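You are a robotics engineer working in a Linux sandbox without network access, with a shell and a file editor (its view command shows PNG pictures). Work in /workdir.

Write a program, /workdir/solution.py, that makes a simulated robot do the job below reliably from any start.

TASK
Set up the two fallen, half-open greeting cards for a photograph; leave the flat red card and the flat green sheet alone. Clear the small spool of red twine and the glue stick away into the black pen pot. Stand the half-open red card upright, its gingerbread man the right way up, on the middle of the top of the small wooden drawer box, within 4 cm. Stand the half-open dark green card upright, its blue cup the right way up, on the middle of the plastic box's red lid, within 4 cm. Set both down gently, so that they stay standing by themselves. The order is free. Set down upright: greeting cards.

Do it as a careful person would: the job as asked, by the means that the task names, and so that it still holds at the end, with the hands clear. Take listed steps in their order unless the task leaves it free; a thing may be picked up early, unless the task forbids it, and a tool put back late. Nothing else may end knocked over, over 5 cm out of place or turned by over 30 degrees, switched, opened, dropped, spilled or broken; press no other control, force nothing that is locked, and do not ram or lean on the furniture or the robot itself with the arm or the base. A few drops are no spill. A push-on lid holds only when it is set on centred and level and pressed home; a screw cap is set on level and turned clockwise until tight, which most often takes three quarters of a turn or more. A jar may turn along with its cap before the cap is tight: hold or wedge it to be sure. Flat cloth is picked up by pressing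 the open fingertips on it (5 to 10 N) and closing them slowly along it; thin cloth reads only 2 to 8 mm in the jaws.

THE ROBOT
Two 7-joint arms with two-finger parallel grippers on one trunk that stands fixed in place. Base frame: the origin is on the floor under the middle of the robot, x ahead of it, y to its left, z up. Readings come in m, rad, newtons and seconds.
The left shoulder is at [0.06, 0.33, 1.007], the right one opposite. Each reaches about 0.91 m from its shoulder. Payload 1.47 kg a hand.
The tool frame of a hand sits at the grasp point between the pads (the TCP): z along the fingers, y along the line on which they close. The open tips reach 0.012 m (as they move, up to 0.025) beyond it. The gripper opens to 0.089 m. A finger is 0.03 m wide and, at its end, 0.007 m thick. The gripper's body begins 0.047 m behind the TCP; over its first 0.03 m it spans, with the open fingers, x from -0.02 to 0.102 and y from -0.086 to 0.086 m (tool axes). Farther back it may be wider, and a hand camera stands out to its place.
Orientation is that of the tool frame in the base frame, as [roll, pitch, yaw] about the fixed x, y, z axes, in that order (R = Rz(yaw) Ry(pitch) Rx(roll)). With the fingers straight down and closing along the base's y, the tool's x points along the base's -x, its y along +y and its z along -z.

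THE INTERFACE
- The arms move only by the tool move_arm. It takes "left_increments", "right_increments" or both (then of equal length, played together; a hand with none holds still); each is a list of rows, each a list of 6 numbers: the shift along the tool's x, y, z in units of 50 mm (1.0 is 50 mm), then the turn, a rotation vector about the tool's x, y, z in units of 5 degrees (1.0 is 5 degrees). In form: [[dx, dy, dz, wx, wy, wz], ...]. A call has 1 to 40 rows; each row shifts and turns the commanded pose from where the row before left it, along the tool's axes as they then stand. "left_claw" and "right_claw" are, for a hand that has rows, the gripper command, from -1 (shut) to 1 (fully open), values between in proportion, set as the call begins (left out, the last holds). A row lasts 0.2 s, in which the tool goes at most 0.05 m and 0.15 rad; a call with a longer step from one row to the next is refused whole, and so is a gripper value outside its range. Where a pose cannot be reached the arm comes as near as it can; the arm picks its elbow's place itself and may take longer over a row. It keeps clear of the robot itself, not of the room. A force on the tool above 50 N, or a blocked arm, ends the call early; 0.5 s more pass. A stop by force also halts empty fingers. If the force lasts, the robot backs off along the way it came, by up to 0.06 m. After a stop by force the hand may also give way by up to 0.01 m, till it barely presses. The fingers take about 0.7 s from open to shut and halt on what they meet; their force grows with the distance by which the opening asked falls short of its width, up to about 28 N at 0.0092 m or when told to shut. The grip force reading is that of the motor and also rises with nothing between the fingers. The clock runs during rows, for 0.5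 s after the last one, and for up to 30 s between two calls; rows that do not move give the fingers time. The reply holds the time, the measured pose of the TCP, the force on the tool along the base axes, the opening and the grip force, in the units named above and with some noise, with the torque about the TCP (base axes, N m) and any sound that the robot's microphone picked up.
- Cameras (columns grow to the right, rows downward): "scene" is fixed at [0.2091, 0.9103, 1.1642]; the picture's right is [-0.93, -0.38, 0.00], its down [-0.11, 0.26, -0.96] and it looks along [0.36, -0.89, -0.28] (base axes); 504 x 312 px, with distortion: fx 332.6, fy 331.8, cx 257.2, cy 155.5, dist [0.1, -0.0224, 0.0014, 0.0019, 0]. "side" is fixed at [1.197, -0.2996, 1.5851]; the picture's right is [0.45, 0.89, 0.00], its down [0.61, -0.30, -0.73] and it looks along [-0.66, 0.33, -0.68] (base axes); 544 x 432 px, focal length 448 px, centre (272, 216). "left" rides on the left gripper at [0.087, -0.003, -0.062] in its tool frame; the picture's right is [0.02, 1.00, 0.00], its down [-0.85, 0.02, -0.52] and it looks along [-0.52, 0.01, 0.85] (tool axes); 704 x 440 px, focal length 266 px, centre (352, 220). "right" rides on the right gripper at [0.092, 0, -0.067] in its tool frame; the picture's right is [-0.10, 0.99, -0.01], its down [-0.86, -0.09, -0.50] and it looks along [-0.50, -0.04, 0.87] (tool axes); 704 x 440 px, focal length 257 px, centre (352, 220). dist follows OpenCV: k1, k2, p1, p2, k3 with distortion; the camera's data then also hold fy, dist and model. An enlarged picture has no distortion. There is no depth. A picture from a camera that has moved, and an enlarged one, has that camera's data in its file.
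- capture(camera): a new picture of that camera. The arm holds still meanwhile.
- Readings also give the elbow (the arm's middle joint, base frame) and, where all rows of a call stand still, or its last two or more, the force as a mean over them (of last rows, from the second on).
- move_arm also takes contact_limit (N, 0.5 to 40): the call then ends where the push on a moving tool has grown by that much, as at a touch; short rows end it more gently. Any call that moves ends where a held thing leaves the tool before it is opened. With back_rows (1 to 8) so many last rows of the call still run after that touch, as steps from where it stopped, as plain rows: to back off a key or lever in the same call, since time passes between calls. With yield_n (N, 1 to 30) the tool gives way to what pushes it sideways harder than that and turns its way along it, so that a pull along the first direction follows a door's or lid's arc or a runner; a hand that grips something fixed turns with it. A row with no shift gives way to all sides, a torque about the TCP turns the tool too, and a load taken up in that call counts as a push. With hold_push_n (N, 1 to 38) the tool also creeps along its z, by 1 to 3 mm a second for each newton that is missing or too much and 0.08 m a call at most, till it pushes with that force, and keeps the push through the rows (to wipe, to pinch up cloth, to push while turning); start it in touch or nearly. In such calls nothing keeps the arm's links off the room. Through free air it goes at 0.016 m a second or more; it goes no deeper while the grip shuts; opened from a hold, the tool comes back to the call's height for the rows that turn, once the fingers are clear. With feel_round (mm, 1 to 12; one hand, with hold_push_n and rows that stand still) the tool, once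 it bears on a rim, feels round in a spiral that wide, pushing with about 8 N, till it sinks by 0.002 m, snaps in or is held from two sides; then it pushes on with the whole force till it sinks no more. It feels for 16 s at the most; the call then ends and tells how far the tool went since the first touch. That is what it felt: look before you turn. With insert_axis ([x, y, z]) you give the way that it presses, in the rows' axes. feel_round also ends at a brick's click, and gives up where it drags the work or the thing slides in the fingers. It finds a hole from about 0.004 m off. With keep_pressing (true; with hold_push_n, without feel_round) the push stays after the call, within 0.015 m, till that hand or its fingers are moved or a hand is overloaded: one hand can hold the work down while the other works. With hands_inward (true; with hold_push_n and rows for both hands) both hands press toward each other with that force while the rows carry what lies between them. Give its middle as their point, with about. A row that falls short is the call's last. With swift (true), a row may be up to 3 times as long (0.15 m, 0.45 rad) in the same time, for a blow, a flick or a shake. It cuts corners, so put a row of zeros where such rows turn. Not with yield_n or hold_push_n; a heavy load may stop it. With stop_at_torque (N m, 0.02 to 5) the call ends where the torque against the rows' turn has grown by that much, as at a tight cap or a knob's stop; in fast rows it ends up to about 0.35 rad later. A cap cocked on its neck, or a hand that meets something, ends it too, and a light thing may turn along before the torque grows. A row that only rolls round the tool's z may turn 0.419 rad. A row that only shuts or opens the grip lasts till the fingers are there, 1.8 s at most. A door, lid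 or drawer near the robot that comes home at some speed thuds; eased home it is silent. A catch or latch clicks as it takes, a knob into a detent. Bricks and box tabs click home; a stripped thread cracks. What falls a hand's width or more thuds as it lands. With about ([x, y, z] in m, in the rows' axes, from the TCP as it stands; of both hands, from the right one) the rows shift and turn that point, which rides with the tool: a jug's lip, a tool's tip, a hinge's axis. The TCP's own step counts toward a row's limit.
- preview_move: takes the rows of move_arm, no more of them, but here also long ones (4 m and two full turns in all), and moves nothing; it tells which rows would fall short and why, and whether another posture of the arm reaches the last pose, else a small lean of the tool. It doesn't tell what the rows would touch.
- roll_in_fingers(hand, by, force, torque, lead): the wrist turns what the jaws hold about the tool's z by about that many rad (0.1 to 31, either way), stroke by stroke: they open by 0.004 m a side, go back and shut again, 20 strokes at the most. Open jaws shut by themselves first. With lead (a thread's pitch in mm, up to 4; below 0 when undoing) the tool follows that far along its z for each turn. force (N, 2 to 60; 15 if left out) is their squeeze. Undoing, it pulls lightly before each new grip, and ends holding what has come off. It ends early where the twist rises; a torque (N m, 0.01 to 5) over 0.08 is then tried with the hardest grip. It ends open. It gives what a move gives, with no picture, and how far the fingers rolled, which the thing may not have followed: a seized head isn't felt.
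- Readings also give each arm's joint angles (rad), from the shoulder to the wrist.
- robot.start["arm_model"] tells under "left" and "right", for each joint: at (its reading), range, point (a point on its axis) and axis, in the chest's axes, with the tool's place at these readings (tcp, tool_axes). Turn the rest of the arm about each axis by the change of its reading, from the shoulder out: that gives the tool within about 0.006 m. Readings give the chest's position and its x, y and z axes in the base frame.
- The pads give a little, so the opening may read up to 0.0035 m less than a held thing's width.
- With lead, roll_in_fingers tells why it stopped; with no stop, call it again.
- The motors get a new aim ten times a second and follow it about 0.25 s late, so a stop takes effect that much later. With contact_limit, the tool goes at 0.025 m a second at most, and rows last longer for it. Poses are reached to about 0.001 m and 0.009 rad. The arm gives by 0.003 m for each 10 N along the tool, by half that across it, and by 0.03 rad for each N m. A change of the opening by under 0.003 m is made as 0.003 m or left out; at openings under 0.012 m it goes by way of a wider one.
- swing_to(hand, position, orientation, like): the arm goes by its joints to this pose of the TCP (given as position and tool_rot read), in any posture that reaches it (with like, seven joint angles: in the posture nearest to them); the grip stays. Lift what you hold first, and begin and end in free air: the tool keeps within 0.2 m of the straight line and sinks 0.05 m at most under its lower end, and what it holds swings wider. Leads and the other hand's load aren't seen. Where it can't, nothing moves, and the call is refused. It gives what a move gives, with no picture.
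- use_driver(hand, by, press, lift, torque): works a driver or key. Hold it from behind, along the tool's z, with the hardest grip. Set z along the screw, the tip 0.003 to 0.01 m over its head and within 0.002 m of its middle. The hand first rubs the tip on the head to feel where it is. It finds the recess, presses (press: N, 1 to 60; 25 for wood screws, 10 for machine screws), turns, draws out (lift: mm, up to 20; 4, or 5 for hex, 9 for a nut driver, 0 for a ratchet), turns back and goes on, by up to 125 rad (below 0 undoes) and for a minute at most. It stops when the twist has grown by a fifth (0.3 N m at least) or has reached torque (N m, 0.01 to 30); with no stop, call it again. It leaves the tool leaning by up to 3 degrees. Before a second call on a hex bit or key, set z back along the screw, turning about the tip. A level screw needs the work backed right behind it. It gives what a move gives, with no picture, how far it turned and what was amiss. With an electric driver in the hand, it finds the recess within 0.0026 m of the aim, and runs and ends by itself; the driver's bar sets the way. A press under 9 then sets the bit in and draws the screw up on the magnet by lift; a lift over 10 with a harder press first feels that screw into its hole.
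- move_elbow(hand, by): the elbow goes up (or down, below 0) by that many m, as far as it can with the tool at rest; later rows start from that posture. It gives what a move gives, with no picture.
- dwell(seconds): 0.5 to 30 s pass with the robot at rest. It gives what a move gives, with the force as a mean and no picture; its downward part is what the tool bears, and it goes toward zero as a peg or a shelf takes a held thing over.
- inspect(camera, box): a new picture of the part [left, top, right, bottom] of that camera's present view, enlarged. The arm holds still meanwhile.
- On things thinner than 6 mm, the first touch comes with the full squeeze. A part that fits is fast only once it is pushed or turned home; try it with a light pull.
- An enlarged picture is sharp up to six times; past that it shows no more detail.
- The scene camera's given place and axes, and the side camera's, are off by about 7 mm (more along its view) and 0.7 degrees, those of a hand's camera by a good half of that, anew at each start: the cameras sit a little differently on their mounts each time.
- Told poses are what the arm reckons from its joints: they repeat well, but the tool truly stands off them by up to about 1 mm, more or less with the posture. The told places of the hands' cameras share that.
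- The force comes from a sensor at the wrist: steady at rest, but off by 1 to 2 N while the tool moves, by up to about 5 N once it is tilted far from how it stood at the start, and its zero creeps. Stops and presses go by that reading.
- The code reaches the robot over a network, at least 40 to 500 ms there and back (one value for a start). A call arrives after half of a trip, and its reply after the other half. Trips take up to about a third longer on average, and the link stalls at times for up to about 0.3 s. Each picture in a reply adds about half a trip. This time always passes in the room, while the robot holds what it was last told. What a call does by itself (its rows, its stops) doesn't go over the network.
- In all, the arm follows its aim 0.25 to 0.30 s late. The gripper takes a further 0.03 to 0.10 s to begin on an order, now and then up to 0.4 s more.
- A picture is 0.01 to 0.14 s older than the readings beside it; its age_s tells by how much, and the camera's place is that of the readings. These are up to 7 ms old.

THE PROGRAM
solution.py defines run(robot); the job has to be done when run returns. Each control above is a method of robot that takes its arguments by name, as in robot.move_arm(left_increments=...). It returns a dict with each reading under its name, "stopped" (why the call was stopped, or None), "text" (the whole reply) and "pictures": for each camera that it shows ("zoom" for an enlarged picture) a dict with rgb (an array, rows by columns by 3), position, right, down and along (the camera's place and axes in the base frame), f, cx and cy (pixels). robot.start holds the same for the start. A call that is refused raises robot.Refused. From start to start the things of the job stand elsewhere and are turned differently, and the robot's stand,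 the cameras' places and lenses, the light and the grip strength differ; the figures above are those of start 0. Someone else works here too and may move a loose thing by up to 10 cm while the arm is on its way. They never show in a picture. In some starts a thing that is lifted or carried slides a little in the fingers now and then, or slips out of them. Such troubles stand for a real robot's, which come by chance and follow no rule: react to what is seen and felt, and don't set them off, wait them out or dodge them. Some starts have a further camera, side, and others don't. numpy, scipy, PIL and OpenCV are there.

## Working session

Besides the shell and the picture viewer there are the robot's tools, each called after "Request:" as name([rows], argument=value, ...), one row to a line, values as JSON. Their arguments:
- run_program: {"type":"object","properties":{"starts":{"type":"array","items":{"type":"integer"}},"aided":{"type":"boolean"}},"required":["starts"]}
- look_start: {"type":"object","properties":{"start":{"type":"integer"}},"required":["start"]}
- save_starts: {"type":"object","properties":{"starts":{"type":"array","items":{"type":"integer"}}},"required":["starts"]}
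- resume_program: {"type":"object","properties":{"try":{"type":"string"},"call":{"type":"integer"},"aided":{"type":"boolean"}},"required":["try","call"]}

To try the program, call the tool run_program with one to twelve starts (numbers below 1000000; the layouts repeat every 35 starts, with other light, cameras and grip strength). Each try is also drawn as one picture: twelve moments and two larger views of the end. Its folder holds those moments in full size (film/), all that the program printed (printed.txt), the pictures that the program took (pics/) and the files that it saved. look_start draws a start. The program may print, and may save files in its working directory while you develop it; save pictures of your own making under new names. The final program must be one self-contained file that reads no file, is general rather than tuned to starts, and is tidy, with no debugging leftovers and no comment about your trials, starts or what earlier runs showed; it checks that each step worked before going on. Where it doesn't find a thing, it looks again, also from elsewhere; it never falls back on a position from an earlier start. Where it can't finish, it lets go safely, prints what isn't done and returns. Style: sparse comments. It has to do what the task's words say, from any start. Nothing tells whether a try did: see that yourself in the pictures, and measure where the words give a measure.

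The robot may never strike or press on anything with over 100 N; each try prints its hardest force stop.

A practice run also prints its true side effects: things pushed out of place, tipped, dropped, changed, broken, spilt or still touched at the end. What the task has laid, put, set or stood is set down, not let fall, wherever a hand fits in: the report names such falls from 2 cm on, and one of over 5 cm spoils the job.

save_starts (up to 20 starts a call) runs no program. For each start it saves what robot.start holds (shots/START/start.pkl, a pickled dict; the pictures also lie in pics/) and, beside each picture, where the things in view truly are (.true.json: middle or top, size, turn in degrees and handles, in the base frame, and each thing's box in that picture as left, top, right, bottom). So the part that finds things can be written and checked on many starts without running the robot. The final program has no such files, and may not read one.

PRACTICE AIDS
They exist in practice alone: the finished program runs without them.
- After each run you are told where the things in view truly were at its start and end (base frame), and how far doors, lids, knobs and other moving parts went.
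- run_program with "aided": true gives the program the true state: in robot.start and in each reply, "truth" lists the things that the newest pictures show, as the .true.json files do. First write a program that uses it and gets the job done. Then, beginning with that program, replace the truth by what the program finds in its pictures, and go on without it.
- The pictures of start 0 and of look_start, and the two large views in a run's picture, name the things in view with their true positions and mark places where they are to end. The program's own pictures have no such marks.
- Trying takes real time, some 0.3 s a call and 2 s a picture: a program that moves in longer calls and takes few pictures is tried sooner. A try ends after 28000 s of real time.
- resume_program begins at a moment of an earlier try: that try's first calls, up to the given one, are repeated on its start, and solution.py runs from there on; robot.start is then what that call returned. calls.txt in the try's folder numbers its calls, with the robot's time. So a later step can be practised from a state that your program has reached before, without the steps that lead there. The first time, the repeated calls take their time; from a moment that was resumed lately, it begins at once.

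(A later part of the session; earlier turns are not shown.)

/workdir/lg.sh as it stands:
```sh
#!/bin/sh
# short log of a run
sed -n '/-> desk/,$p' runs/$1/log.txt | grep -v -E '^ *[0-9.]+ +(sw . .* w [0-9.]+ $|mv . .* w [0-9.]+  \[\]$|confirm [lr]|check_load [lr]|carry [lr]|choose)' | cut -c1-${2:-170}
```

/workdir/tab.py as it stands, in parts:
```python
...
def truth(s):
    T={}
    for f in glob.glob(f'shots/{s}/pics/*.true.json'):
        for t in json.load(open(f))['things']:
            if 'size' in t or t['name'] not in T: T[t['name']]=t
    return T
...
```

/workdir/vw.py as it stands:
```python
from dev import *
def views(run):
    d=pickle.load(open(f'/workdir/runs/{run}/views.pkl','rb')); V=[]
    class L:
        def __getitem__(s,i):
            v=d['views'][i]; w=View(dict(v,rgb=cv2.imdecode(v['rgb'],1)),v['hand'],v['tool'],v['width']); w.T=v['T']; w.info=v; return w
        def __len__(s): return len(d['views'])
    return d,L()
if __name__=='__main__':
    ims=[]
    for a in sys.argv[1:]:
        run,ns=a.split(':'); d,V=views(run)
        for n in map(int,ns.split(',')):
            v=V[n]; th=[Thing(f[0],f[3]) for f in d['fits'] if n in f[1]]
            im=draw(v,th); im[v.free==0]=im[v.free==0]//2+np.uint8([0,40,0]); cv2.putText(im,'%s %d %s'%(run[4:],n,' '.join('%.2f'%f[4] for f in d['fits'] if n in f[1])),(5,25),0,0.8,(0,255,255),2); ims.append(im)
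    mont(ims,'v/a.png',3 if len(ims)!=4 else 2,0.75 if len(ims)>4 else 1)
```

```bash
cd /workdir && ./lg.sh 019_start5 200 | head -190
```

```text
  97.0  -> desk 0.7513 lid [540.7, 266.0, 787.3] green card [669.2, 47.7, 767.5] red card [387.5, 392.3, 768.1] drawer box [721.4, 393.9, 817.0] pen pot [571.9, 796.3, 800.3] glue stick [132.6, 550.3,
  97.0 plan glue stick
  97.0  -> left 1.0 tilt 14 steeper 0 cpu 1.8
  97.0 take glue stick
 105.4   fit glue stick [28] 0.59/0.59 step [-0.4, 1.8, 0.0] [0.0, -0.0, -0.0] err [1.3, 0.1, -1.9] 0
 109.3   fit glue stick [29] 0.65/0.65 step [-0.5, -0.4, 0.0] [-0.0, -0.0, -0.0] err [0.8, -0.4, -1.9] 0
 112.1   fit glue stick [30] 0.69/0.64 step [-0.4, -0.0, 0.0] [-0.0, 0.0, -0.1] err [0.4, -0.4, -1.9] 0
 118.0   fit glue stick [31] 0.65/0.60 step [0.3, -0.6, -0.1] [-0.2, -0.1, 0.0] err [0.6, 0.1, -2.4] 0
 121.4   fit glue stick [32] 0.61/0.57 step [0.1, -0.1, -0.1] [-0.0, 0.1, 0.0] err [0.7, -0.4, -2.1] 9
 121.4   fit pen pot [33] 0.58/0.52 step [0.9, 1.2, -0.0] [-0.0, 0.0, 0.0] err [-17.2, 112.5, -9.7] 0
 121.4 put_in left
 122.6    mv l 33  2.5 [560.9, 795.6, 865.5] F [0.3, -0.3, 0.0] w 0.0248 stopped in row 33 (left hand): the force on the tool changed by as much as was asked; the commanded pose now lies on the row's 
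 135.5 review glue stick
 138.8   fit glue stick [34, 35] 0.63/0.60 step [0.3, -0.7, 0.3] [0.2, -0.2, 0.0] err [1.0, -1.3, -4.8] 0
 138.8 plan spool
 138.8  -> left 2.5 tilt 13 steeper 0 cpu 3.2
 138.8 take spool
 147.1   fit spool [36] 0.55/0.55 step [-1.1, 0.2, -0.0] [-0.0, -0.0, 0.0] err [0.8, -0.8, -0.9] 0
 150.9   fit spool [37] 0.51/0.51 step [-0.3, 0.5, -0.0] [-0.0, -0.0, 0.0] err [0.5, -0.3, -0.9] 0
 153.7   fit spool [38] 0.31/0.18 step [0.1, 0.5, -0.0] [0.0, 0.0, -0.0] err [0.6, 0.2, -0.9] 0
 159.9   fit spool [39] 0.51/0.46 step [0.1, 0.1, -1.0] [0.1, -0.0, 0.0] err [-0.0, -1.3, -1.2] 0
 164.1   fit spool [40] 0.51/0.51 step [0.2, 0.0, -2.7] [-0.2, 0.8, 0.0] err [1.5, 0.6, -1.7] 12
 164.1   fit pen pot [41] 0.42/0.31 step [-0.4, 1.6, 0.0] [-0.0, -0.0, 0.0] err [-17.6, 114.0, -9.7] 0
 164.1 confirm TROUBLE the pen pot isn't where it should be
 164.1 carry TROUBLE the pen pot isn't where it should be
 164.1   fit spool [42] 0.49/0.49 step [0.1, 0.0, -0.2] [-0.1, 0.3, 0.0] err [1.5, 0.6, -1.0] 12
 164.1 review pen pot
 164.1 locate pen pot
 181.9   fit pen pot [43, 44, 45] 0.36/0.28 step [-1.3, -0.6, -0.1] [-0.0, 0.0, 0.0] err [-18.5, 111.8, -9.8] 0
 181.9 search pen pot
 188.7   fit pen pot [46, 47] 0.59/0.57 step [1.5, 0.6, 0.9] [-0.0, 0.0, -0.0] err [5.5, 8.2, -8.7] 0
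 188.7  -> pen 0.61 [0.59 0.69 0.8 ] pen 0.40 [0.51 0.83 0.8 ] pen 0.32 [0.47 0.92 0.8 ] taken cpu 0.3
 194.2 carry TROUBLE there is no way to set the spool down
 194.2   fit spool [48] 0.45/0.45 step [0.0, -0.0, 0.0] [0.1, -0.1, -0.0] err [0.3, -0.0, -1.9] 18
 198.5   fit spool [49] 0.35/0.25 step [-0.1, -0.0, -0.2] [0.0, -0.1, -0.0] err [0.9, -0.5, 4.7] 0
 198.5   fit pen pot [50] 0.42/0.41 step [-0.8, -1.2, -0.0] [-0.0, -0.0, -0.0] err [4.8, 7.0, -8.7] 0
 198.5 confirm TROUBLE the pen pot isn't where it should be
 198.5 carry TROUBLE the pen pot isn't where it should be
 198.5   fit spool [51] 0.32/0.23 step [-0.2, -0.0, -0.2] [0.0, -0.2, -0.0] err [0.7, -0.5, 4.4] 0
 198.5 review pen pot
 198.5 locate pen pot
 212.7   fit pen pot [52, 53, 54] 0.60/0.58 step [-2.2, -0.3, -0.0] [0.0, 0.0, 0.0] err [3.3, 7.8, -8.8] 0
 212.7 search pen pot
 217.1   fit pen pot [55, 56] 0.62/0.59 step [1.5, -1.8, 1.4] [0.0, -0.0, -0.0] err [4.8, 6.0, -7.4] 0
 217.1  -> pen 0.58 [0.59 0.69 0.8 ] pen 0.57 [0.59 0.69 0.8 ] pen 0.45 [0.5  0.81 0.8 ] taken cpu 0.3
 221.8 carry TROUBLE there is no way to set the spool down
 221.8   fit spool [57] 0.25/0.23 step [0.5, 0.6, -1.4] [-0.1, 0.1, -0.0] err [0.2, -0.5, 1.9] 16
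 224.3 let_go left
 224.3    mv l 40  2.5 [459.2, 490.9, 806.0] F [0.2, -0.6, -0.6] w 0.0317 stopped in row 40 (left hand): the force on the tool changed by as much as was asked; the commanded pose now lies on the row's
 239.2 review spool
 244.3   fit spool [58, 59] 0.27/0.27 step [0.9, 0.7, -0.2] [-0.0, -0.0, 0.1] err [0.6, 0.1, 7.3] 0
 244.3 locate spool
 250.9   fit spool [60, 61, 62] 0.26/0.26 step [-0.4, -0.8, 0.0] [0.0, 0.0, 0.0] err [-0.7, -1.4, 7.5] 0
 250.9 search spool
 255.3   fit spool [63, 64] 0.53/0.53 step [0.8, -1.1, 1.3] [-0.0, -0.0, 0.1] err [0.5, -3.0, -1.3] 0
 255.3  -> spo 0.41 [0.46 0.49 0.77] spo 0.26 [0.46 0.49 0.78] spo 0.03 [0.54 0.34 0.83] taken cpu 0.3
 255.3 plan spool
 255.3  -> left 2.5 tilt 13 steeper 0 cpu 3.4
 255.3 take spool
 262.1   fit spool [65] 0.54/0.54 step [-0.4, 1.2, -0.0] [-0.0, -0.0, 0.0] err [0.2, -1.8, -1.3] 0
 265.9   fit spool [66] 0.51/0.51 step [-0.1, 0.4, -0.0] [-0.0, -0.0, 0.0] err [0.1, -1.4, -1.4] 0
 268.7   fit spool [67] 0.29/0.18 step [-0.3, 0.1, -0.0] [-0.0, 0.0, -0.0] err [-0.2, -1.3, -1.4] 0
 274.8   fit spool [68] 0.52/0.44 step [0.1, 0.1, -1.6] [-0.3, 0.2, -0.0] err [0.1, -0.9, -1.5] 0
 278.6   fit spool [69] 0.47/0.47 step [0.0, 0.0, -0.1] [0.0, -0.0, -0.0] err [0.9, -0.4, -2.0] 0
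 278.6   fit pen pot [70] 0.37/0.37 step [0.3, -1.7, 0.0] [-0.0, 0.0, 0.0] err [5.1, 4.3, -7.4] 0
 278.6 confirm TROUBLE the pen pot isn't where it should be
 278.6 carry TROUBLE the pen pot isn't where it should be
 278.6   fit spool [71] 0.47/0.47 step [0.0, 0.0, -0.0] [0.0, -0.0, -0.0] err [1.0, -0.4, -2.0] 0
 278.6 review pen pot
 278.6 locate pen pot
 292.6   fit pen pot [72, 73, 74] 0.66/0.65 step [-1.0, -1.1, 0.0] [-0.0, 0.0, 0.0] err [3.8, 4.9, -7.3] 0
 292.6 search pen pot
 297.9   fit pen pot [75, 76] 0.61/0.59 step [0.9, -0.4, 1.4] [-0.0, -0.0, -0.0] err [4.7, 4.5, -5.9] 0
 297.9  -> pen 0.65 [0.59 0.69 0.8 ] pen 0.64 [0.59 0.69 0.8 ] pen 0.47 [0.5  0.81 0.8 ] taken cpu 0.4
 302.8 carry TROUBLE there is no way to set the spool down
 302.8   fit spool [77] 0.42/0.42 step [0.1, 0.2, -0.3] [-0.0, 0.0, 0.0] err [1.2, -0.7, -2.1] 16
 307.2   fit spool [78] 0.46/0.46 step [0.3, 0.0, 1.1] [0.0, 0.0, 0.0] err [1.3, -0.5, -1.3] 1
 307.2   fit pen pot [79] 0.54/0.53 step [-0.1, -2.8, 0.0] [-0.0, -0.0, -0.0] err [4.6, 1.7, -5.9] 0
 307.2 put_in left
 321.1 review spool
 326.1   fit spool [80, 81] 0.17/0.04 step [-0.5, -0.8, 0.0] [-0.2, -0.2, -0.0] err [-10.3, -11.9, -5.8] 0
 326.1 locate spool
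 334.8   fit spool [82, 83, 84] 0.15/0.03 step [-0.0, -0.2, -0.0] [0.0, -0.0, -0.0] err [-9.9, -11.3, -5.9] 0
 334.8 search spool
 339.9   fit spool [85, 86] 0.76/0.46 step [-1.0, 2.5, 0.4] [0.3, -0.2, 0.0] err [1.7, -0.8, -5.5] 0
 339.9  -> spo 0.30 [0.62 0.69 0.78] spo 0.12 [0.46 0.71 0.77] spo 0.11 [0.61 0.7  0.78] taken cpu 0.3
 339.9 plan red card
 339.9  -> left 1.7 tilt 65 steeper 0 cpu 0.5
 339.9 take red card
 345.7   fit red card [87] 0.77/0.77 step [-3.1, 0.8, -0.0] [0.0, 0.0, 0.1] err [-5.6, 1.0, -13.9] 90
 349.3   fit red card [88] 0.76/0.76 step [-0.8, -0.2, -0.0] [0.0, 0.0, -0.1] err [-6.3, 0.8, -13.9] 90
 352.1   fit red card [89] 0.72/0.72 step [-0.0, 0.2, 0.0] [0.0, 0.0, -0.2] err [-6.4, 1.0, -13.9] 90
 358.8   fit red card [90] 0.74/0.74 step [-0.5, 0.1, 0.0] [-0.1, 0.4, 0.5] err [-4.7, 0.6, -15.0] 90 #0 slid [-0.5, 0.1, 0.0] [-0.1, 0.4, 0.5]
 365.6   fit red card [91] 0.73/0.73 step [0.0, 0.0, 0.0] [0.1, -0.0, -0.0] err [-6.5, 13.0, 0.1] 0 #0 slid [0.0, 0.0, 0.0] [0.1, -0.0, -0.0]
 365.6   fit drawer box [92] 0.58/0.58 step [-1.0, 0.1, -0.0] [-0.0, -0.0, -0.1] err [-0.6, -1.0, -1.1] 0
 365.6 stand left
 369.5   fit red card [93] 0.73/0.73 step [0.1, -0.1, -0.1] [0.1, -0.0, -0.1] err [-7.2, 13.1, -0.3] 0 #0 slid [0.1, -0.1, -0.1] [0.1, -0.0, -0.1]
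 371.7    mv l 40  1.5 [721.5, 340.7, 1018.9] F [0.8, -0.5, 0.5] w 0.0007 stopped in row 17 (left hand): the force on the tool changed by as much as was asked; the commanded pose now lies on the row's
 375.7   fit red card [94] 0.72/0.72 step [-0.1, 0.3, 0.3] [0.1, 0.0, 0.2] err [-6.8, 13.7, 0.4] 0 #0 slid [-0.1, 0.3, 0.3] [0.1, 0.0, 0.2]
 381.6 review red card
 386.3   fit red card [95, 96] 0.80/0.80 step [0.7, -0.8, 0.4] [-0.4, 0.1, -0.7] err [-6.1, 12.9, 0.7] 0
 386.3   fit red card [95, 96] 0.80/0.80 step [0.7, -0.8, 0.4] [-0.4, 0.1, -0.7] err [-6.1, 12.9, 0.7] 0
 386.3 plan green card
 386.3  -> right 9.9 tilt 36 steeper 28 cpu 0.5
 386.3 take green card
 395.4   fit green card [97] 0.72/0.72 step [-0.3, 4.5, 0.0] [-0.0, 0.0, 0.1] err [-3.0, 5.2, -14.5] 90
 399.3   fit green card [98] 0.72/0.72 step [0.0, 0.6, 0.0] [0.0, -0.0, 0.1] err [-3.0, 5.8, -14.5] 90
 402.1   fit green card [99] 0.71/0.71 step [0.2, -0.3, -0.0] [0.0, 0.0, 0.2] err [-2.8, 5.5, -14.5] 90
 408.8   fit green card [100] 0.65/0.65 step [-0.9, 0.5, -1.5] [-0.6, 0.5, 0.4] err [3.6, 3.6, -16.3] 89 #0 slid [-0.9, 0.5, -1.5] [-0.6, 0.5, 0.4]
 412.7   fit green card [101] 0.62/0.62 step [-0.3, -0.0, -0.1] [-0.1, -0.1, -0.1] err [14.5, 5.9, -3.9] 0 #0 slid [-0.3, -0.0, -0.1] [-0.1, -0.1, -0.1]
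 412.7   fit lid [102] 0.45/0.45 step [0.3, 1.2, -0.0] [-0.0, 0.0, 0.4] err [1.0, 0.3, -25.7] 0
 412.7 stand right
 416.5   fit green card [103] 0.68/0.68 step [6.4, -1.9, 5.5] [-1.5, -4.5, 0.0] err [14.0, 6.2, -5.3] 0 #2 slid [-0.6, 0.1, -0.9] [0.5, 2.1, -0.0]
 419.4    mv r 40  1.5 [482.2, 269.3, 948.4] F [0.4, 2.0, -0.3] w 0.0007 stopped in row 15 (right hand): the force on the tool changed by as much as was asked; the commanded pose now lies on the row's
 423.1   fit green card [104] 0.68/0.68 step [-4.7, 1.4, -5.0] [1.2, 3.6, -0.0] err [15.0, 5.7, -3.4] 2 #1 slid [1.4, -0.5, 2.3] [-0.8, -3.0, -0.0]
 426.9 stand TROUBLE the right arm fell short
 427.8 free_hands
 427.8 look_over
 427.8 overview
 470.8   fit lid [105, 106, 107, 108, 109, 110, 111, 112, 113, 114, 115, 116] 0.60/0.60 step [-0.2, -0.9, -0.1] [0.0, 0.0, -0.8] err [0.8, -0.7, -26.8] 0
 470.8   fit drawer box [105, 106, 107, 108, 109, 110, 111, 112, 113, 114, 115, 116] 0.39/0.39 step [0.9, 0.2, -0.1] [-0.0, 0.0, -0.0] err [0.2, -0.8, -1.1] 0
 470.8   fit pen pot [105, 106, 107, 108, 109, 110, 111, 112, 113, 114, 115, 116] 0.32/0.17 step [-0.6, 1.0, 0.1] [0.0, -0.0, 0.0] err [-15.0, -8.3, -5.8] 0
 470.8 review pen pot
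 470.8 locate pen pot
 481.4   fit pen pot [117, 118, 119] 0.31/0.22 step [-1.2, -0.7, 0.1] [0.0, -0.0, 0.0] err [-15.6, -10.0, -5.8] 0
 481.4 search pen pot
 485.4   fit pen pot [120, 121] 0.44/0.44 step [-0.0, -1.0, 0.4] [0.0, 0.0, 0.0] err [5.1, -0.5, -9.3] 0
 489.2   fit pen pot [122, 123] 0.47/0.36 step [0.4, 0.1, -0.8] [-0.0, -0.0, 0.0] err [-61.6, 146.4, -10.4] 0
 493.4   fit pen pot [124, 125] 0.56/0.49 step [-0.3, 0.4, -0.2] [-0.0, 0.0, -0.0] err [-100.4, 133.3, -9.9] 0
 493.4  -> pen 0.42 [0.61 0.7  0.8 ] pen 0.36 [0.55 0.84 0.8 ] pen 0.34 [0.51 0.83 0.8 ] taken cpu 1.0
 493.4   fit red card [105, 106, 107, 108, 109, 110, 111, 112, 113, 114, 115, 116] 0.60/0.60 step [-0.3, 0.3, -0.3] [0.3, 0.0, 0.5] err [-6.4, 13.2, 0.5] 0
 493.4   fit red card [105, 106, 107, 108, 109, 110, 111, 112, 113, 114, 115, 116] 0.60/0.60 step [-0.3, 0.3, -0.3] [0.3, 0.0, 0.5] err [-6.4, 13.2, 0.5] 0
 493.4   fit green card [105, 106, 107, 108, 109, 110, 111, 112, 113, 114, 115, 116] 0.46/0.46 step [2.3, 0.5, -0.4] [-2.5, 2.4, -1.6] err [12.3, 3.2, 0.2] 4
 493.4   fit green card [105, 106, 107, 108, 109, 110, 111, 112, 113, 114, 115, 116] 0.46/0.19 step [2.3, 0.5, -0.4] [-2.5, 2.4, -1.6] err [12.3, 3.2, 0.2] 4
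 493.4 review green card
 499.0   fit green card [126, 127] 0.59/0.52 step [2.9, 1.0, -0.8] [-2.8, 4.4, 0.3] err [12.9, 3.7, -0.2] 4
 499.0   fit green card [126, 127] 0.59/0.24 step [2.9, 1.0, -0.8] [-2.8, 4.4, 0.3] err [12.9, 3.7, -0.2] 4
```

View /workdir/runs/019_start5/film.png

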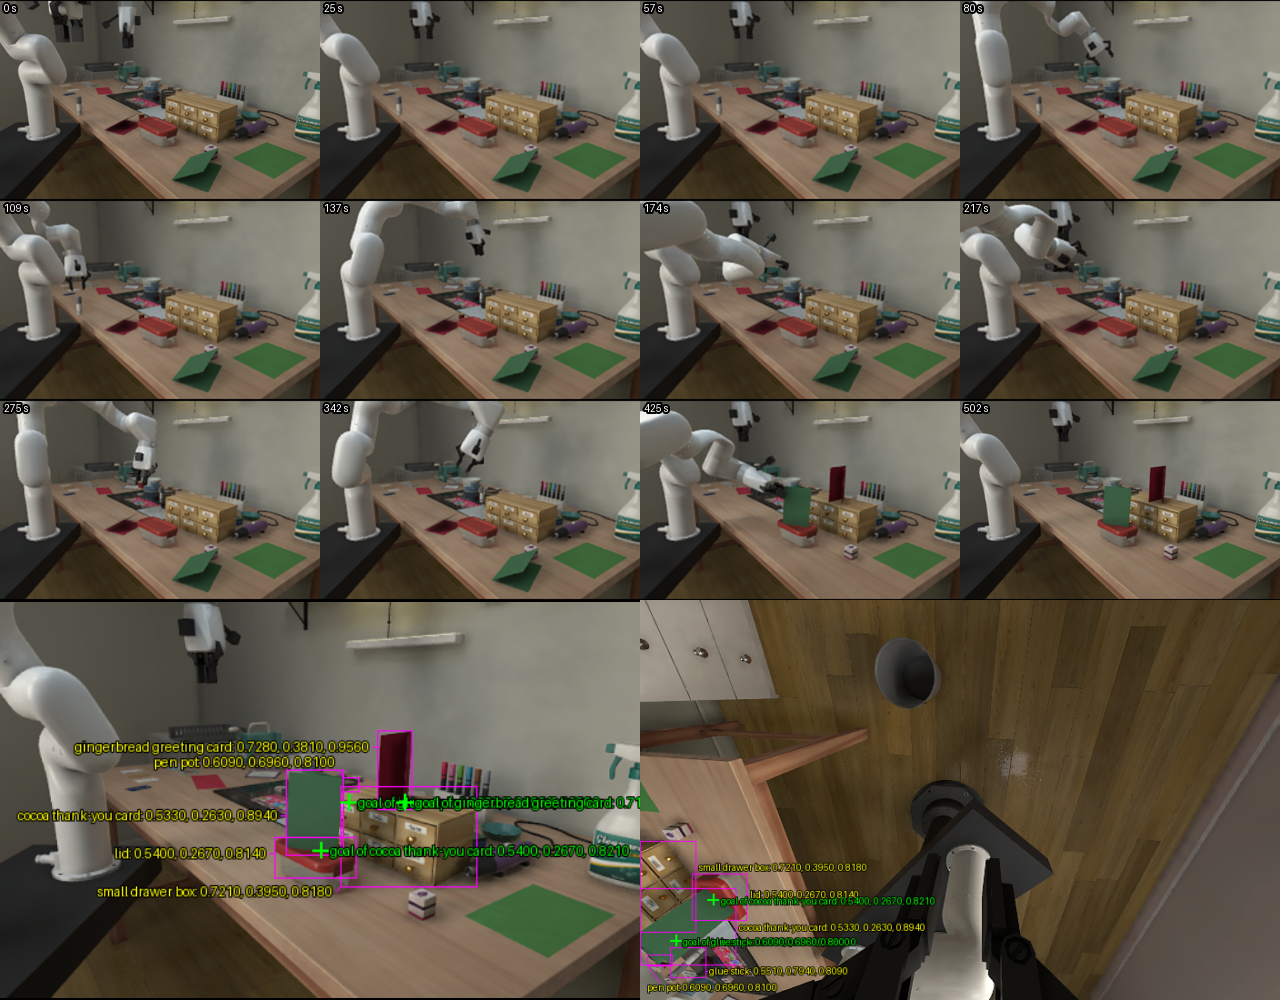

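```bash
cd /workdir && sed -n '1,/-> desk/p' runs/019_start5/log.txt | grep -v ' sw ' | cut -c1-200; python vw.py 019_start5:20,21,33,46,47,120,122,124,125
```

```text
   0.0 get_bearings
   0.0 overview
  42.6 choose lid
  60.9   fit lid [12, 13] 0.71/0.71 step [-1.6, -2.0, 0.2] [-0.0, 0.0, 0.0] err [-0.3, -2.9, -27.3] 0
  60.9  -> lid 0.63 [0.54 0.27 0.79] lid 0.24 [0.54 0.32 0.79] lid 0.20 [0.49 0.27 0.79] taken cpu 0.4
  60.9 choose green card
  66.0   fit green card [14, 15] 0.61/0.61 step [-2.6, 0.2, 0.1] [0.0, 0.3, -0.3] err [-5.2, 0.8, -16.1] 90
  66.0   fit green card [14, 15] 0.61/0.25 step [-2.6, 0.2, 0.1] [0.0, 0.3, -0.3] err [-5.2, 0.8, -16.1] 90
  66.0  -> gre 0.54 [0.67 0.05 0.77] gre 0.33 [0.89 0.14 0.77] gre 0.25 [0.91 0.12 0.77] taken cpu 0.3
  66.0 choose red card
  71.6   fit red card [16, 17] 0.64/0.64 step [-1.2, -2.4, 1.5] [-1.0, -1.0, 0.1] err [-2.7, -1.5, -15.3] 90
  71.6   fit red card [16, 17] 0.64/0.26 step [-1.2, -2.4, 1.5] [-1.0, -1.0, 0.1] err [-2.7, -1.5, -15.3] 90
  71.6  -> red 0.68 [0.39 0.39 0.77] red 0.06 [0.46 0.35 0.77] red 0.00 [0.98 0.94 0.77] taken cpu 0.3
  71.6 choose drawer box
  78.2   fit drawer box [18, 19] 0.49/0.49 step [1.2, -0.6, 0.3] [0.1, -0.2, 0.2] err [1.1, -2.7, -2.4] 0
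  78.2  -> dra 0.40 [0.72 0.39 0.82] dra 0.25 [0.77 0.34 0.82] dra 0.22 [0.77 0.44 0.82] taken cpu 0.3
  78.2 choose pen pot
  82.6   fit pen pot [20, 21] 0.44/0.43 step [-1.2, -0.2, 0.5] [-0.0, -0.0, -0.0] err [5.9, 2.9, -8.8] 0
  87.6   fit pen pot [22, 23] 0.55/0.48 step [-0.7, -0.2, -0.2] [0.0, 0.0, -0.0] err [-18.5, 110.5, -9.8] 0
  87.6  -> pen 0.55 [0.6  0.69 0.8 ] pen 0.39 [0.57 0.8  0.8 ] pen 0.30 [0.63 0.84 0.8 ] taken cpu 0.7
  87.6 choose glue stick
  92.5   fit glue stick [24, 25] 0.64/0.61 step [0.1, -1.8, 0.4] [-0.0, -0.0, 0.4] err [2.1, -2.5, -2.9] 0
  92.5  -> glu 0.49 [0.13 0.55 0.8 ] glu 0.21 [0.37 0.79 0.8 ] glu 0.16 [0.4  0.89 0.8 ] taken cpu 0.3
  92.5 choose spool
  97.0   fit spool [26, 27] 0.50/0.50 step [0.2, -0.7, 1.2] [0.0, -0.0, 0.0] err [2.6, -1.7, -1.5] 0
  97.0  -> spo 0.47 [0.46 0.49 0.77] spo 0.00 [0.51 0.71 0.77] spo 0.00 [0.73 0.7  0.77] taken cpu 0.3
  97.0  -> desk 0.7513 lid [540.7, 266.0, 787.3] green card [669.2, 47.7, 767.5] red card [387.5, 392.3, 768.1] drawer box [721.4, 393.9, 817.0] pen pot [571.9, 796.3, 800.3] glue stick [132.6, 550.3,
```

View /workdir/v/a.png

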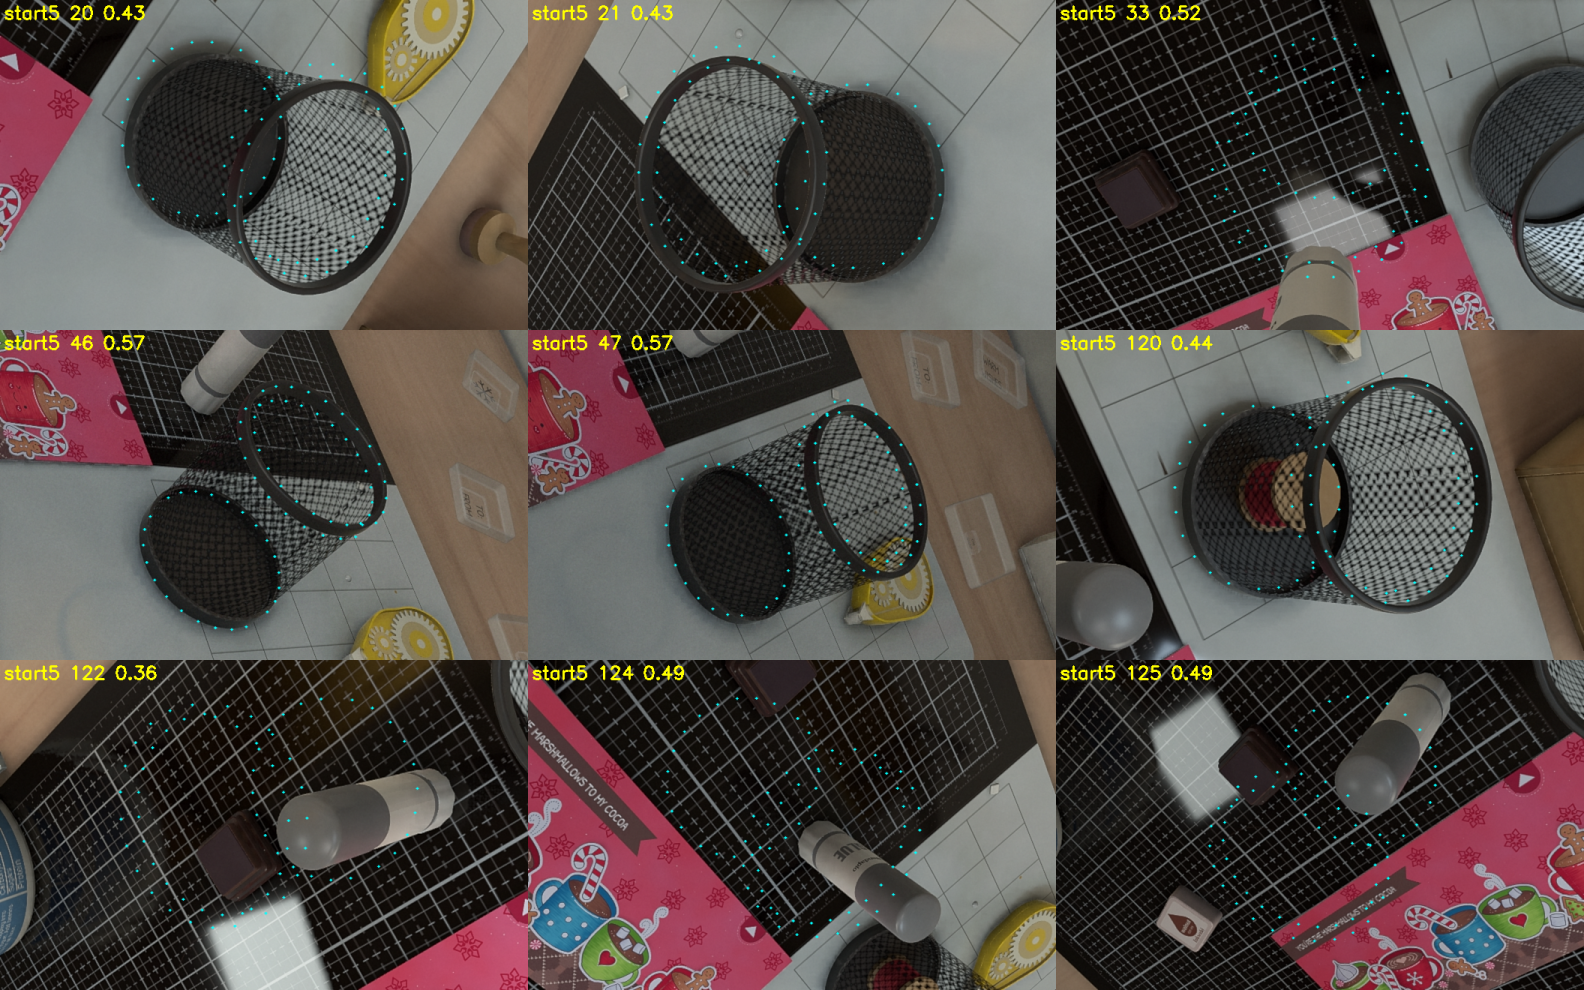

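```bash
cd /workdir && cat tab.py t8.py; python - <<'EOF'
from tab import truth
import numpy as np
for s in range(35):
    T=truth(s); p=T['pen pot']; print(s, round((p['foot_top_z'][0]-T['glue stick']['foot_top_z'][0])*1e3,1), p['foot_top_z'], end=' | ')
EOF
ls data; for r in 1 3 6 7 8; do grep -E "fit (pen pot|lid|drawer)" runs/019_start$r/log.txt | cut -c1-30,31-160 | sed 's/\[[0-9, ]\{20,\}\]/[all]/'; echo; done
```

```text
import json,glob,pickle,sys
import numpy as np
def truth(s):
    T={}
    for f in glob.glob(f'shots/{s}/pics/*.true.json'):
        for t in json.load(open(f))['things']:
            if 'size' in t or t['name'] not in T: T[t['name']]=t
    return T
if __name__=='__main__':
  S=sorted(int(x.split('/')[1]) for x in glob.glob('shots/*'))
  for s in S:
    d=pickle.load(open(f'shots/{s}/start.pkl','rb'))
    print(s,'side' in d['pictures'],d['left_position'],np.round(d['left_tool_rot'],1),d['right_position'],np.round(d['right_tool_rot'],1),d['pictures']['scene']['position'],round(d['pictures']['left']['f']),round(d['pictures']['right']['f']),d['pictures']['left']['rgb'].shape,'dist' in d['pictures']['left'],'dist' in d['pictures']['right'])
  names=sorted({n for s in S for n in truth(s)})
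  print(names)
  for s in S:
    T=truth(s)
    print(s,' | '.join((n[:4]+' %.2f %.2f %d %d'%(*T[n]['centre'][:2],T[n].get('yaw',0),T[n].get('tilt',0)) if n in T and 'centre' in T[n] else n[:4]+str(T.get(n))) for n in names if n!='scrap box'))
from dev import *
area=(np.array([0.0,-0.95]),np.array([1.0,0.95]))
for s in [int(a) for a in sys.argv[1:]] or STARTS:
    d,V=load(s); S=[v for v in V if not v.what]; t0=time.time()
    z=desk_height(S,area); off={h:np.eye(4) for h in HANDS}
    for rnd in (0,1):
      known=[]; line=''
      for n in list(SHAPES)[:7 if rnd else 5]:
        small=n in('glue stick','spool')
        G=guesses(n,S,known,area,z,[0],8 if small else 4); tt=true_thing(n,d['truth'][NAMES[n]])
        play=(0.02,0.02,0.002 if rnd else 0.01,*[0.2 if 'card' in n else 0.01]*2,0.3)
        G=[fit(g,S,known,play,z,reaches=NARROW if small else WIDE) for g in G]
        for g in G: g.score*=np.exp(-0.5*((g.hull[:,2].min()-z)/(0.01 if rnd else 0.02))**4)
        b=max(G,key=lambda g:g.score); 
        ok=[np.linalg.norm(g.centre-tt.centre)<0.02 for g in G]
        T=max([g.score for g,o in zip(G,ok) if o]+[0]); F=max([g for g,o in zip(G,ok) if not o],key=lambda g:g.score)
        line+=' %s %.2f/%.2f'%(n[:3],T,F.score)
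        if F.score>0.7*T: line+='(%s z%d t%d)'%(np.round((F.centre-tt.centre)[:2],2),1e3*(F.hull[:,2].min()-z),np.degrees(np.linalg.norm(resting(F,z)[3:])))
        known.append(b)
      if not rnd:
        calibrate(known,S,off); z=np.median([k.hull[:,2].min() for k in known if k.name!='pen pot'])
      print('%2d'%s,line)
0 6.0 [0.77, 0.868] | 1 7.0 [0.765, 0.863] | 2 7.0 [0.764, 0.862] | 3 6.0 [0.763, 0.861] | 4 7.0 [0.767, 0.865] | 5 7.0 [0.761, 0.859] | 6 7.0 [0.766, 0.864] | 7 6.0 [0.77, 0.868] | 8 6.0 [0.766, 0.864] | 9 7.0 [0.773, 0.871] | 10 7.0 [0.767, 0.865] | 11 7.0 [0.767, 0.865] | 12 7.0 [0.763, 0.861] | 13 7.0 [0.768, 0.866] | 14 6.0 [0.766, 0.864] | 15 7.0 [0.768, 0.866] | 16 6.0 [0.774, 0.872] | 17 7.0 [0.776, 0.874] | 18 6.0 [0.773, 0.871] | 19 6.0 [0.772, 0.87] | 20 7.0 [0.758, 0.856] | 21 7.0 [0.757, 0.855] | 22 6.0 [0.767, 0.865] | 23 7.0 [0.769, 0.867] | 24 6.0 [0.759, 0.857] | 25 7.0 [0.765, 0.863] | 26 7.0 [0.772, 0.87] | 27 7.0 [0.773, 0.871] | 28 6.0 [0.758, 0.856] | 29 6.0 [0.765, 0.863] | 30 7.0 [0.763, 0.861] | 31 7.0 [0.769, 0.867] | 32 6.0 [0.759, 0.857] | 33 7.0 [0.769, 0.867] | 34 6.0 [0.758, 0.856] | 0.pkl
1.pkl
12.pkl
15.pkl
18.pkl
21.pkl
24.pkl
30.pkl
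33.pkl
34.pkl
4.pkl
5.pkl
7.pkl
9.pkl
  55.1   fit lid [12, 13] 0.63/0.63 step [0.1, -0.7, -0.1] [-0.0, -0.0, -0.3] err [-0.3, -1.2, -26.5] 0
  72.9   fit drawer box [18, 19] 0.39/0.39 step [-0.5, 0.1, 1.0] [-0.0, -0.1, 0.5] err [-0.7, -0.2, 0.1] 0
  81.1   fit pen pot [20, 21] 0.58/0.58 step [-2.0, 0.2, 1.1] [0.0, -0.0, 0.0] err [1.8, -0.1, -4.5] 0
 111.0   fit pen pot [29] 0.54/0.45 step [-1.2, 0.7, 0.0] [0.0, -0.0, 0.0] err [-0.4, 0.3, -1.6] 0
 156.0   fit drawer box [37] 0.28/0.17 step [-0.0, 0.1, 0.0] [0.0, 0.0, -0.0] err [-0.2, -0.1, -0.6] 0
 176.4   fit drawer box [39, 40, 41] 0.44/0.44 step [0.4, 0.6, -0.9] [-0.1, -0.0, 0.2] err [0.2, 0.3, -1.4] 0
 181.0   fit drawer box [42, 43] 0.50/0.50 step [-0.6, -0.4, 0.0] [0.1, -0.0, -0.1] err [-0.4, 0.1, -1.1] 0
 188.8   fit drawer box [45] 0.00/0.00 step [0.0, 0.0, 0.0] [0.0, 0.0, 0.0] err [-0.4, 0.1, -1.1] 0
 237.3   fit lid [55] 0.50/0.50 step [0.2, 0.2, 0.0] [0.0, 0.0, -0.1] err [-0.0, -0.3, -26.4] 0
 324.8   fit pen pot [79] 0.65/0.59 step [1.6, -1.1, 0.0] [0.0, -0.0, 0.0] err [1.2, -0.8, -1.6] 0
 390.9   fit lid [all] 0.50/0.50 step [-0.5, -0.3, 0.3] [0.0, 0.0, 0.3] err [-0.5, -0.6, -26.2] 0
 390.9   fit drawer box [all] 0.36/0.36 step [0.4, -0.3, -0.1] [0.0, -0.1, -0.2] err [-0.0, -0.2, -1.1] 0
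 390.9   fit pen pot [all] 0.66/0.62 step [-0.4, 0.8, 0.0] [-0.0, -0.1, -0.0] err [0.8, -0.0, -1.6] 0

  62.7   fit lid [12, 13] 0.65/0.65 step [-0.3, -0.0, -0.1] [0.0, -0.0, 0.4] err [-0.1, 2.1, -25.9] 0
  85.9   fit drawer box [18, 19] 0.40/0.40 step [-0.3, -0.2, 0.1] [0.1, -0.0, -0.0] err [-1.0, 1.7, -1.0] 0
  96.7   fit pen pot [20, 21] 0.59/0.58 step [-0.7, 0.2, 1.8] [0.0, -0.0, 0.0] err [1.4, 2.6, -2.9] 0
 133.6   fit pen pot [31] 0.65/0.63 step [0.8, -0.2, 0.0] [-0.0, -0.0, -0.0] err [0.3, 1.2, 0.4] 0
 174.7   fit pen pot [39] 0.54/0.50 step [1.3, -0.3, -0.0] [0.0, 0.0, 0.0] err [1.7, 0.9, 0.4] 0
 240.6   fit drawer box [52] 0.56/0.56 step [1.2, 0.3, 0.0] [0.0, 0.0, -0.2] err [0.3, 1.8, -0.7] 0
 289.6   fit lid [62] 0.47/0.47 step [-0.1, 0.1, 0.0] [0.0, -0.0, -0.1] err [-0.2, 1.9, -25.2] 0
 353.5   fit lid [all] 0.57/0.57 step [0.1, -0.3, 0.2] [0.0, 0.0, -0.0] err [-0.1, 1.6, -25.0] 0
 353.5   fit drawer box [all] 0.38/0.38 step [-1.0, -0.3, -0.1] [0.0, -0.1, 0.2] err [-0.7, 1.6, -0.8] 0
 353.5   fit pen pot [all] 0.75/0.74 step [1.1, 0.2, -0.2] [-0.0, -0.0, -0.0] err [-0.3, 1.1, 0.2] 0

  58.8   fit lid [12, 13] 0.64/0.64 step [0.0, -0.4, 0.3] [0.0, 0.0, -0.1] err [-0.7, -0.1, -25.8] 0
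  84.9   fit drawer box [18, 19] 0.51/0.51 step [-0.0, -0.0, 0.4] [-0.0, 0.1, -0.0] err [-1.3, 0.2, -0.1] 0
  93.6   fit pen pot [20, 21] 0.63/0.62 step [-1.2, 0.1, 1.8] [-0.0, -0.0, -0.0] err [0.6, 0.5, -2.9] 0
 131.1   fit pen pot [31] 0.64/0.61 step [0.8, 0.4, 0.0] [-0.0, -0.0, -0.0] err [0.3, 0.5, -0.3] 0
 173.7   fit pen pot [39] 0.61/0.61 step [1.1, 0.0, -0.0] [0.0, 0.0, 0.0] err [2.4, 0.5, -0.3] 0
 283.0   fit drawer box [60] 0.46/0.46 step [0.4, 0.4, 0.0] [-0.0, 0.0, 0.2] err [-0.5, 0.6, 0.1] 0
 332.1   fit lid [70] 0.49/0.49 step [0.2, 0.5, 0.0] [0.0, 0.0, -0.0] err [-0.5, 0.8, -25.2] 0
 401.3   fit lid [all] 0.60/0.60 step [-0.3, -0.5, 0.1] [0.0, 0.0, 0.0] err [-0.8, 0.3, -25.1] 0
 401.3   fit drawer box [all] 0.43/0.43 step [-0.7, -0.4, -0.2] [0.0, -0.1, -0.0] err [-1.2, 0.2, -0.1] 0
 401.3   fit pen pot [all] 0.72/0.71 step [0.3, 2.1, -0.0] [0.0, -0.0, 0.0] err [-0.3, -0.4, -0.3] 0

  67.3   fit lid [12, 13] 0.67/0.67 step [0.3, 0.6, -0.2] [0.0, 0.0, -0.0] err [0.0, 0.7, -24.3] 0
  93.2   fit drawer box [18, 19] 0.58/0.58 step [0.5, -0.3, -0.7] [0.1, 0.0, 0.0] err [0.7, -0.2, 0.2] 0
 105.1   fit pen pot [20, 21] 0.62/0.62 step [-1.2, -0.7, 1.3] [-0.0, 0.0, -0.0] err [1.8, -0.2, -1.3] 0
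 145.0   fit pen pot [31] 0.67/0.24 step [0.2, 0.0, 0.0] [0.0, -0.0, -0.0] err [1.2, -0.0, 0.5] 0
 194.4   fit pen pot [39] 0.53/0.53 step [1.1, 0.1, -0.0] [-0.0, 0.0, -0.0] err [2.3, 0.0, 0.5] 0
 262.5   fit drawer box [52] 0.60/0.60 step [-0.1, 0.1, -0.0] [0.0, 0.0, 0.1] err [0.6, 0.1, 0.0] 0
 316.5   fit lid [62] 0.30/0.18 step [0.1, -0.2, -0.0] [-0.0, 0.0, -0.1] err [0.0, 0.0, -24.8] 0
 333.5   fit lid [64, 65, 66] 0.51/0.51 step [0.0, -0.1, -0.3] [0.0, 0.0, 0.1] err [0.0, 0.1, -25.0] 0
 341.4   fit lid [67, 68] 0.73/0.73 step [-0.2, 0.1, 0.1] [0.0, -0.0, -0.1] err [-0.1, 0.3, -24.9] 0
 350.5   fit lid [70] 0.31/0.19 step [0.1, 0.1, 0.0] [0.0, 0.0, -0.0] err [-0.1, 0.3, -24.9] 0
 420.8   fit lid [all] 0.56/0.56 step [0.1, -0.2, 0.3] [0.0, 0.0, 0.1] err [-0.1, 0.1, -24.7] 0
 420.8   fit drawer box [all] 0.42/0.42 step [-0.4, -0.1, 0.0] [-0.0, -0.1, -0.2] err [0.2, 0.1, 0.1] 0
 420.8   fit pen pot [all] 0.73/0.73 step [-1.0, -0.1, 0.1] [-0.0, -0.1, -0.0] err [1.3, -0.1, 0.6] 0

  55.1   fit lid [12, 13] 0.67/0.67 step [0.1, 0.4, 0.4] [0.0, 0.0, -0.0] err [0.3, 0.1, -25.8] 0
  76.4   fit drawer box [18, 19] 0.49/0.49 step [0.1, 1.1, 0.1] [-0.1, -0.1, 0.3] err [-1.1, 1.1, -1.4] 0
  83.7   fit pen pot [20, 21] 0.60/0.60 step [-1.5, 0.2, 1.8] [0.0, -0.0, 0.0] err [1.4, 0.5, -3.4] 0
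 118.1   fit pen pot [31] 0.66/0.65 step [0.4, 1.1, 0.0] [0.0, -0.0, 0.0] err [1.1, 0.9, -1.0] 0
 156.9   fit pen pot [39] 0.58/0.21 step [-0.3, 0.4, 0.0] [-0.0, 0.0, -0.0] err [0.8, 0.3, -1.0] 0
 203.3   fit drawer box [47] 0.50/0.50 step [0.3, 0.6, 0.0] [-0.0, 0.0, -0.1] err [-0.6, 1.0, -0.5] 0
 251.0   fit lid [57] 0.53/0.53 step [-0.2, 0.9, 0.0] [0.0, -0.0, 0.1] err [-0.2, 0.8, -25.5] 0
 311.5   fit lid [all] 0.60/0.60 step [0.4, -0.9, -0.0] [0.0, 0.0, -0.3] err [0.2, -0.1, -25.6] 0
 311.5   fit drawer box [all] 0.43/0.43 step [-0.3, -0.7, -0.5] [0.1, -0.0, -0.0] err [-0.9, 0.3, -1.0] 0
 311.5   fit pen pot [all] 0.74/0.73 step [1.0, -0.9, 0.3] [0.0, -0.0, 0.0] err [0.7, -0.6, -0.7] 0
```

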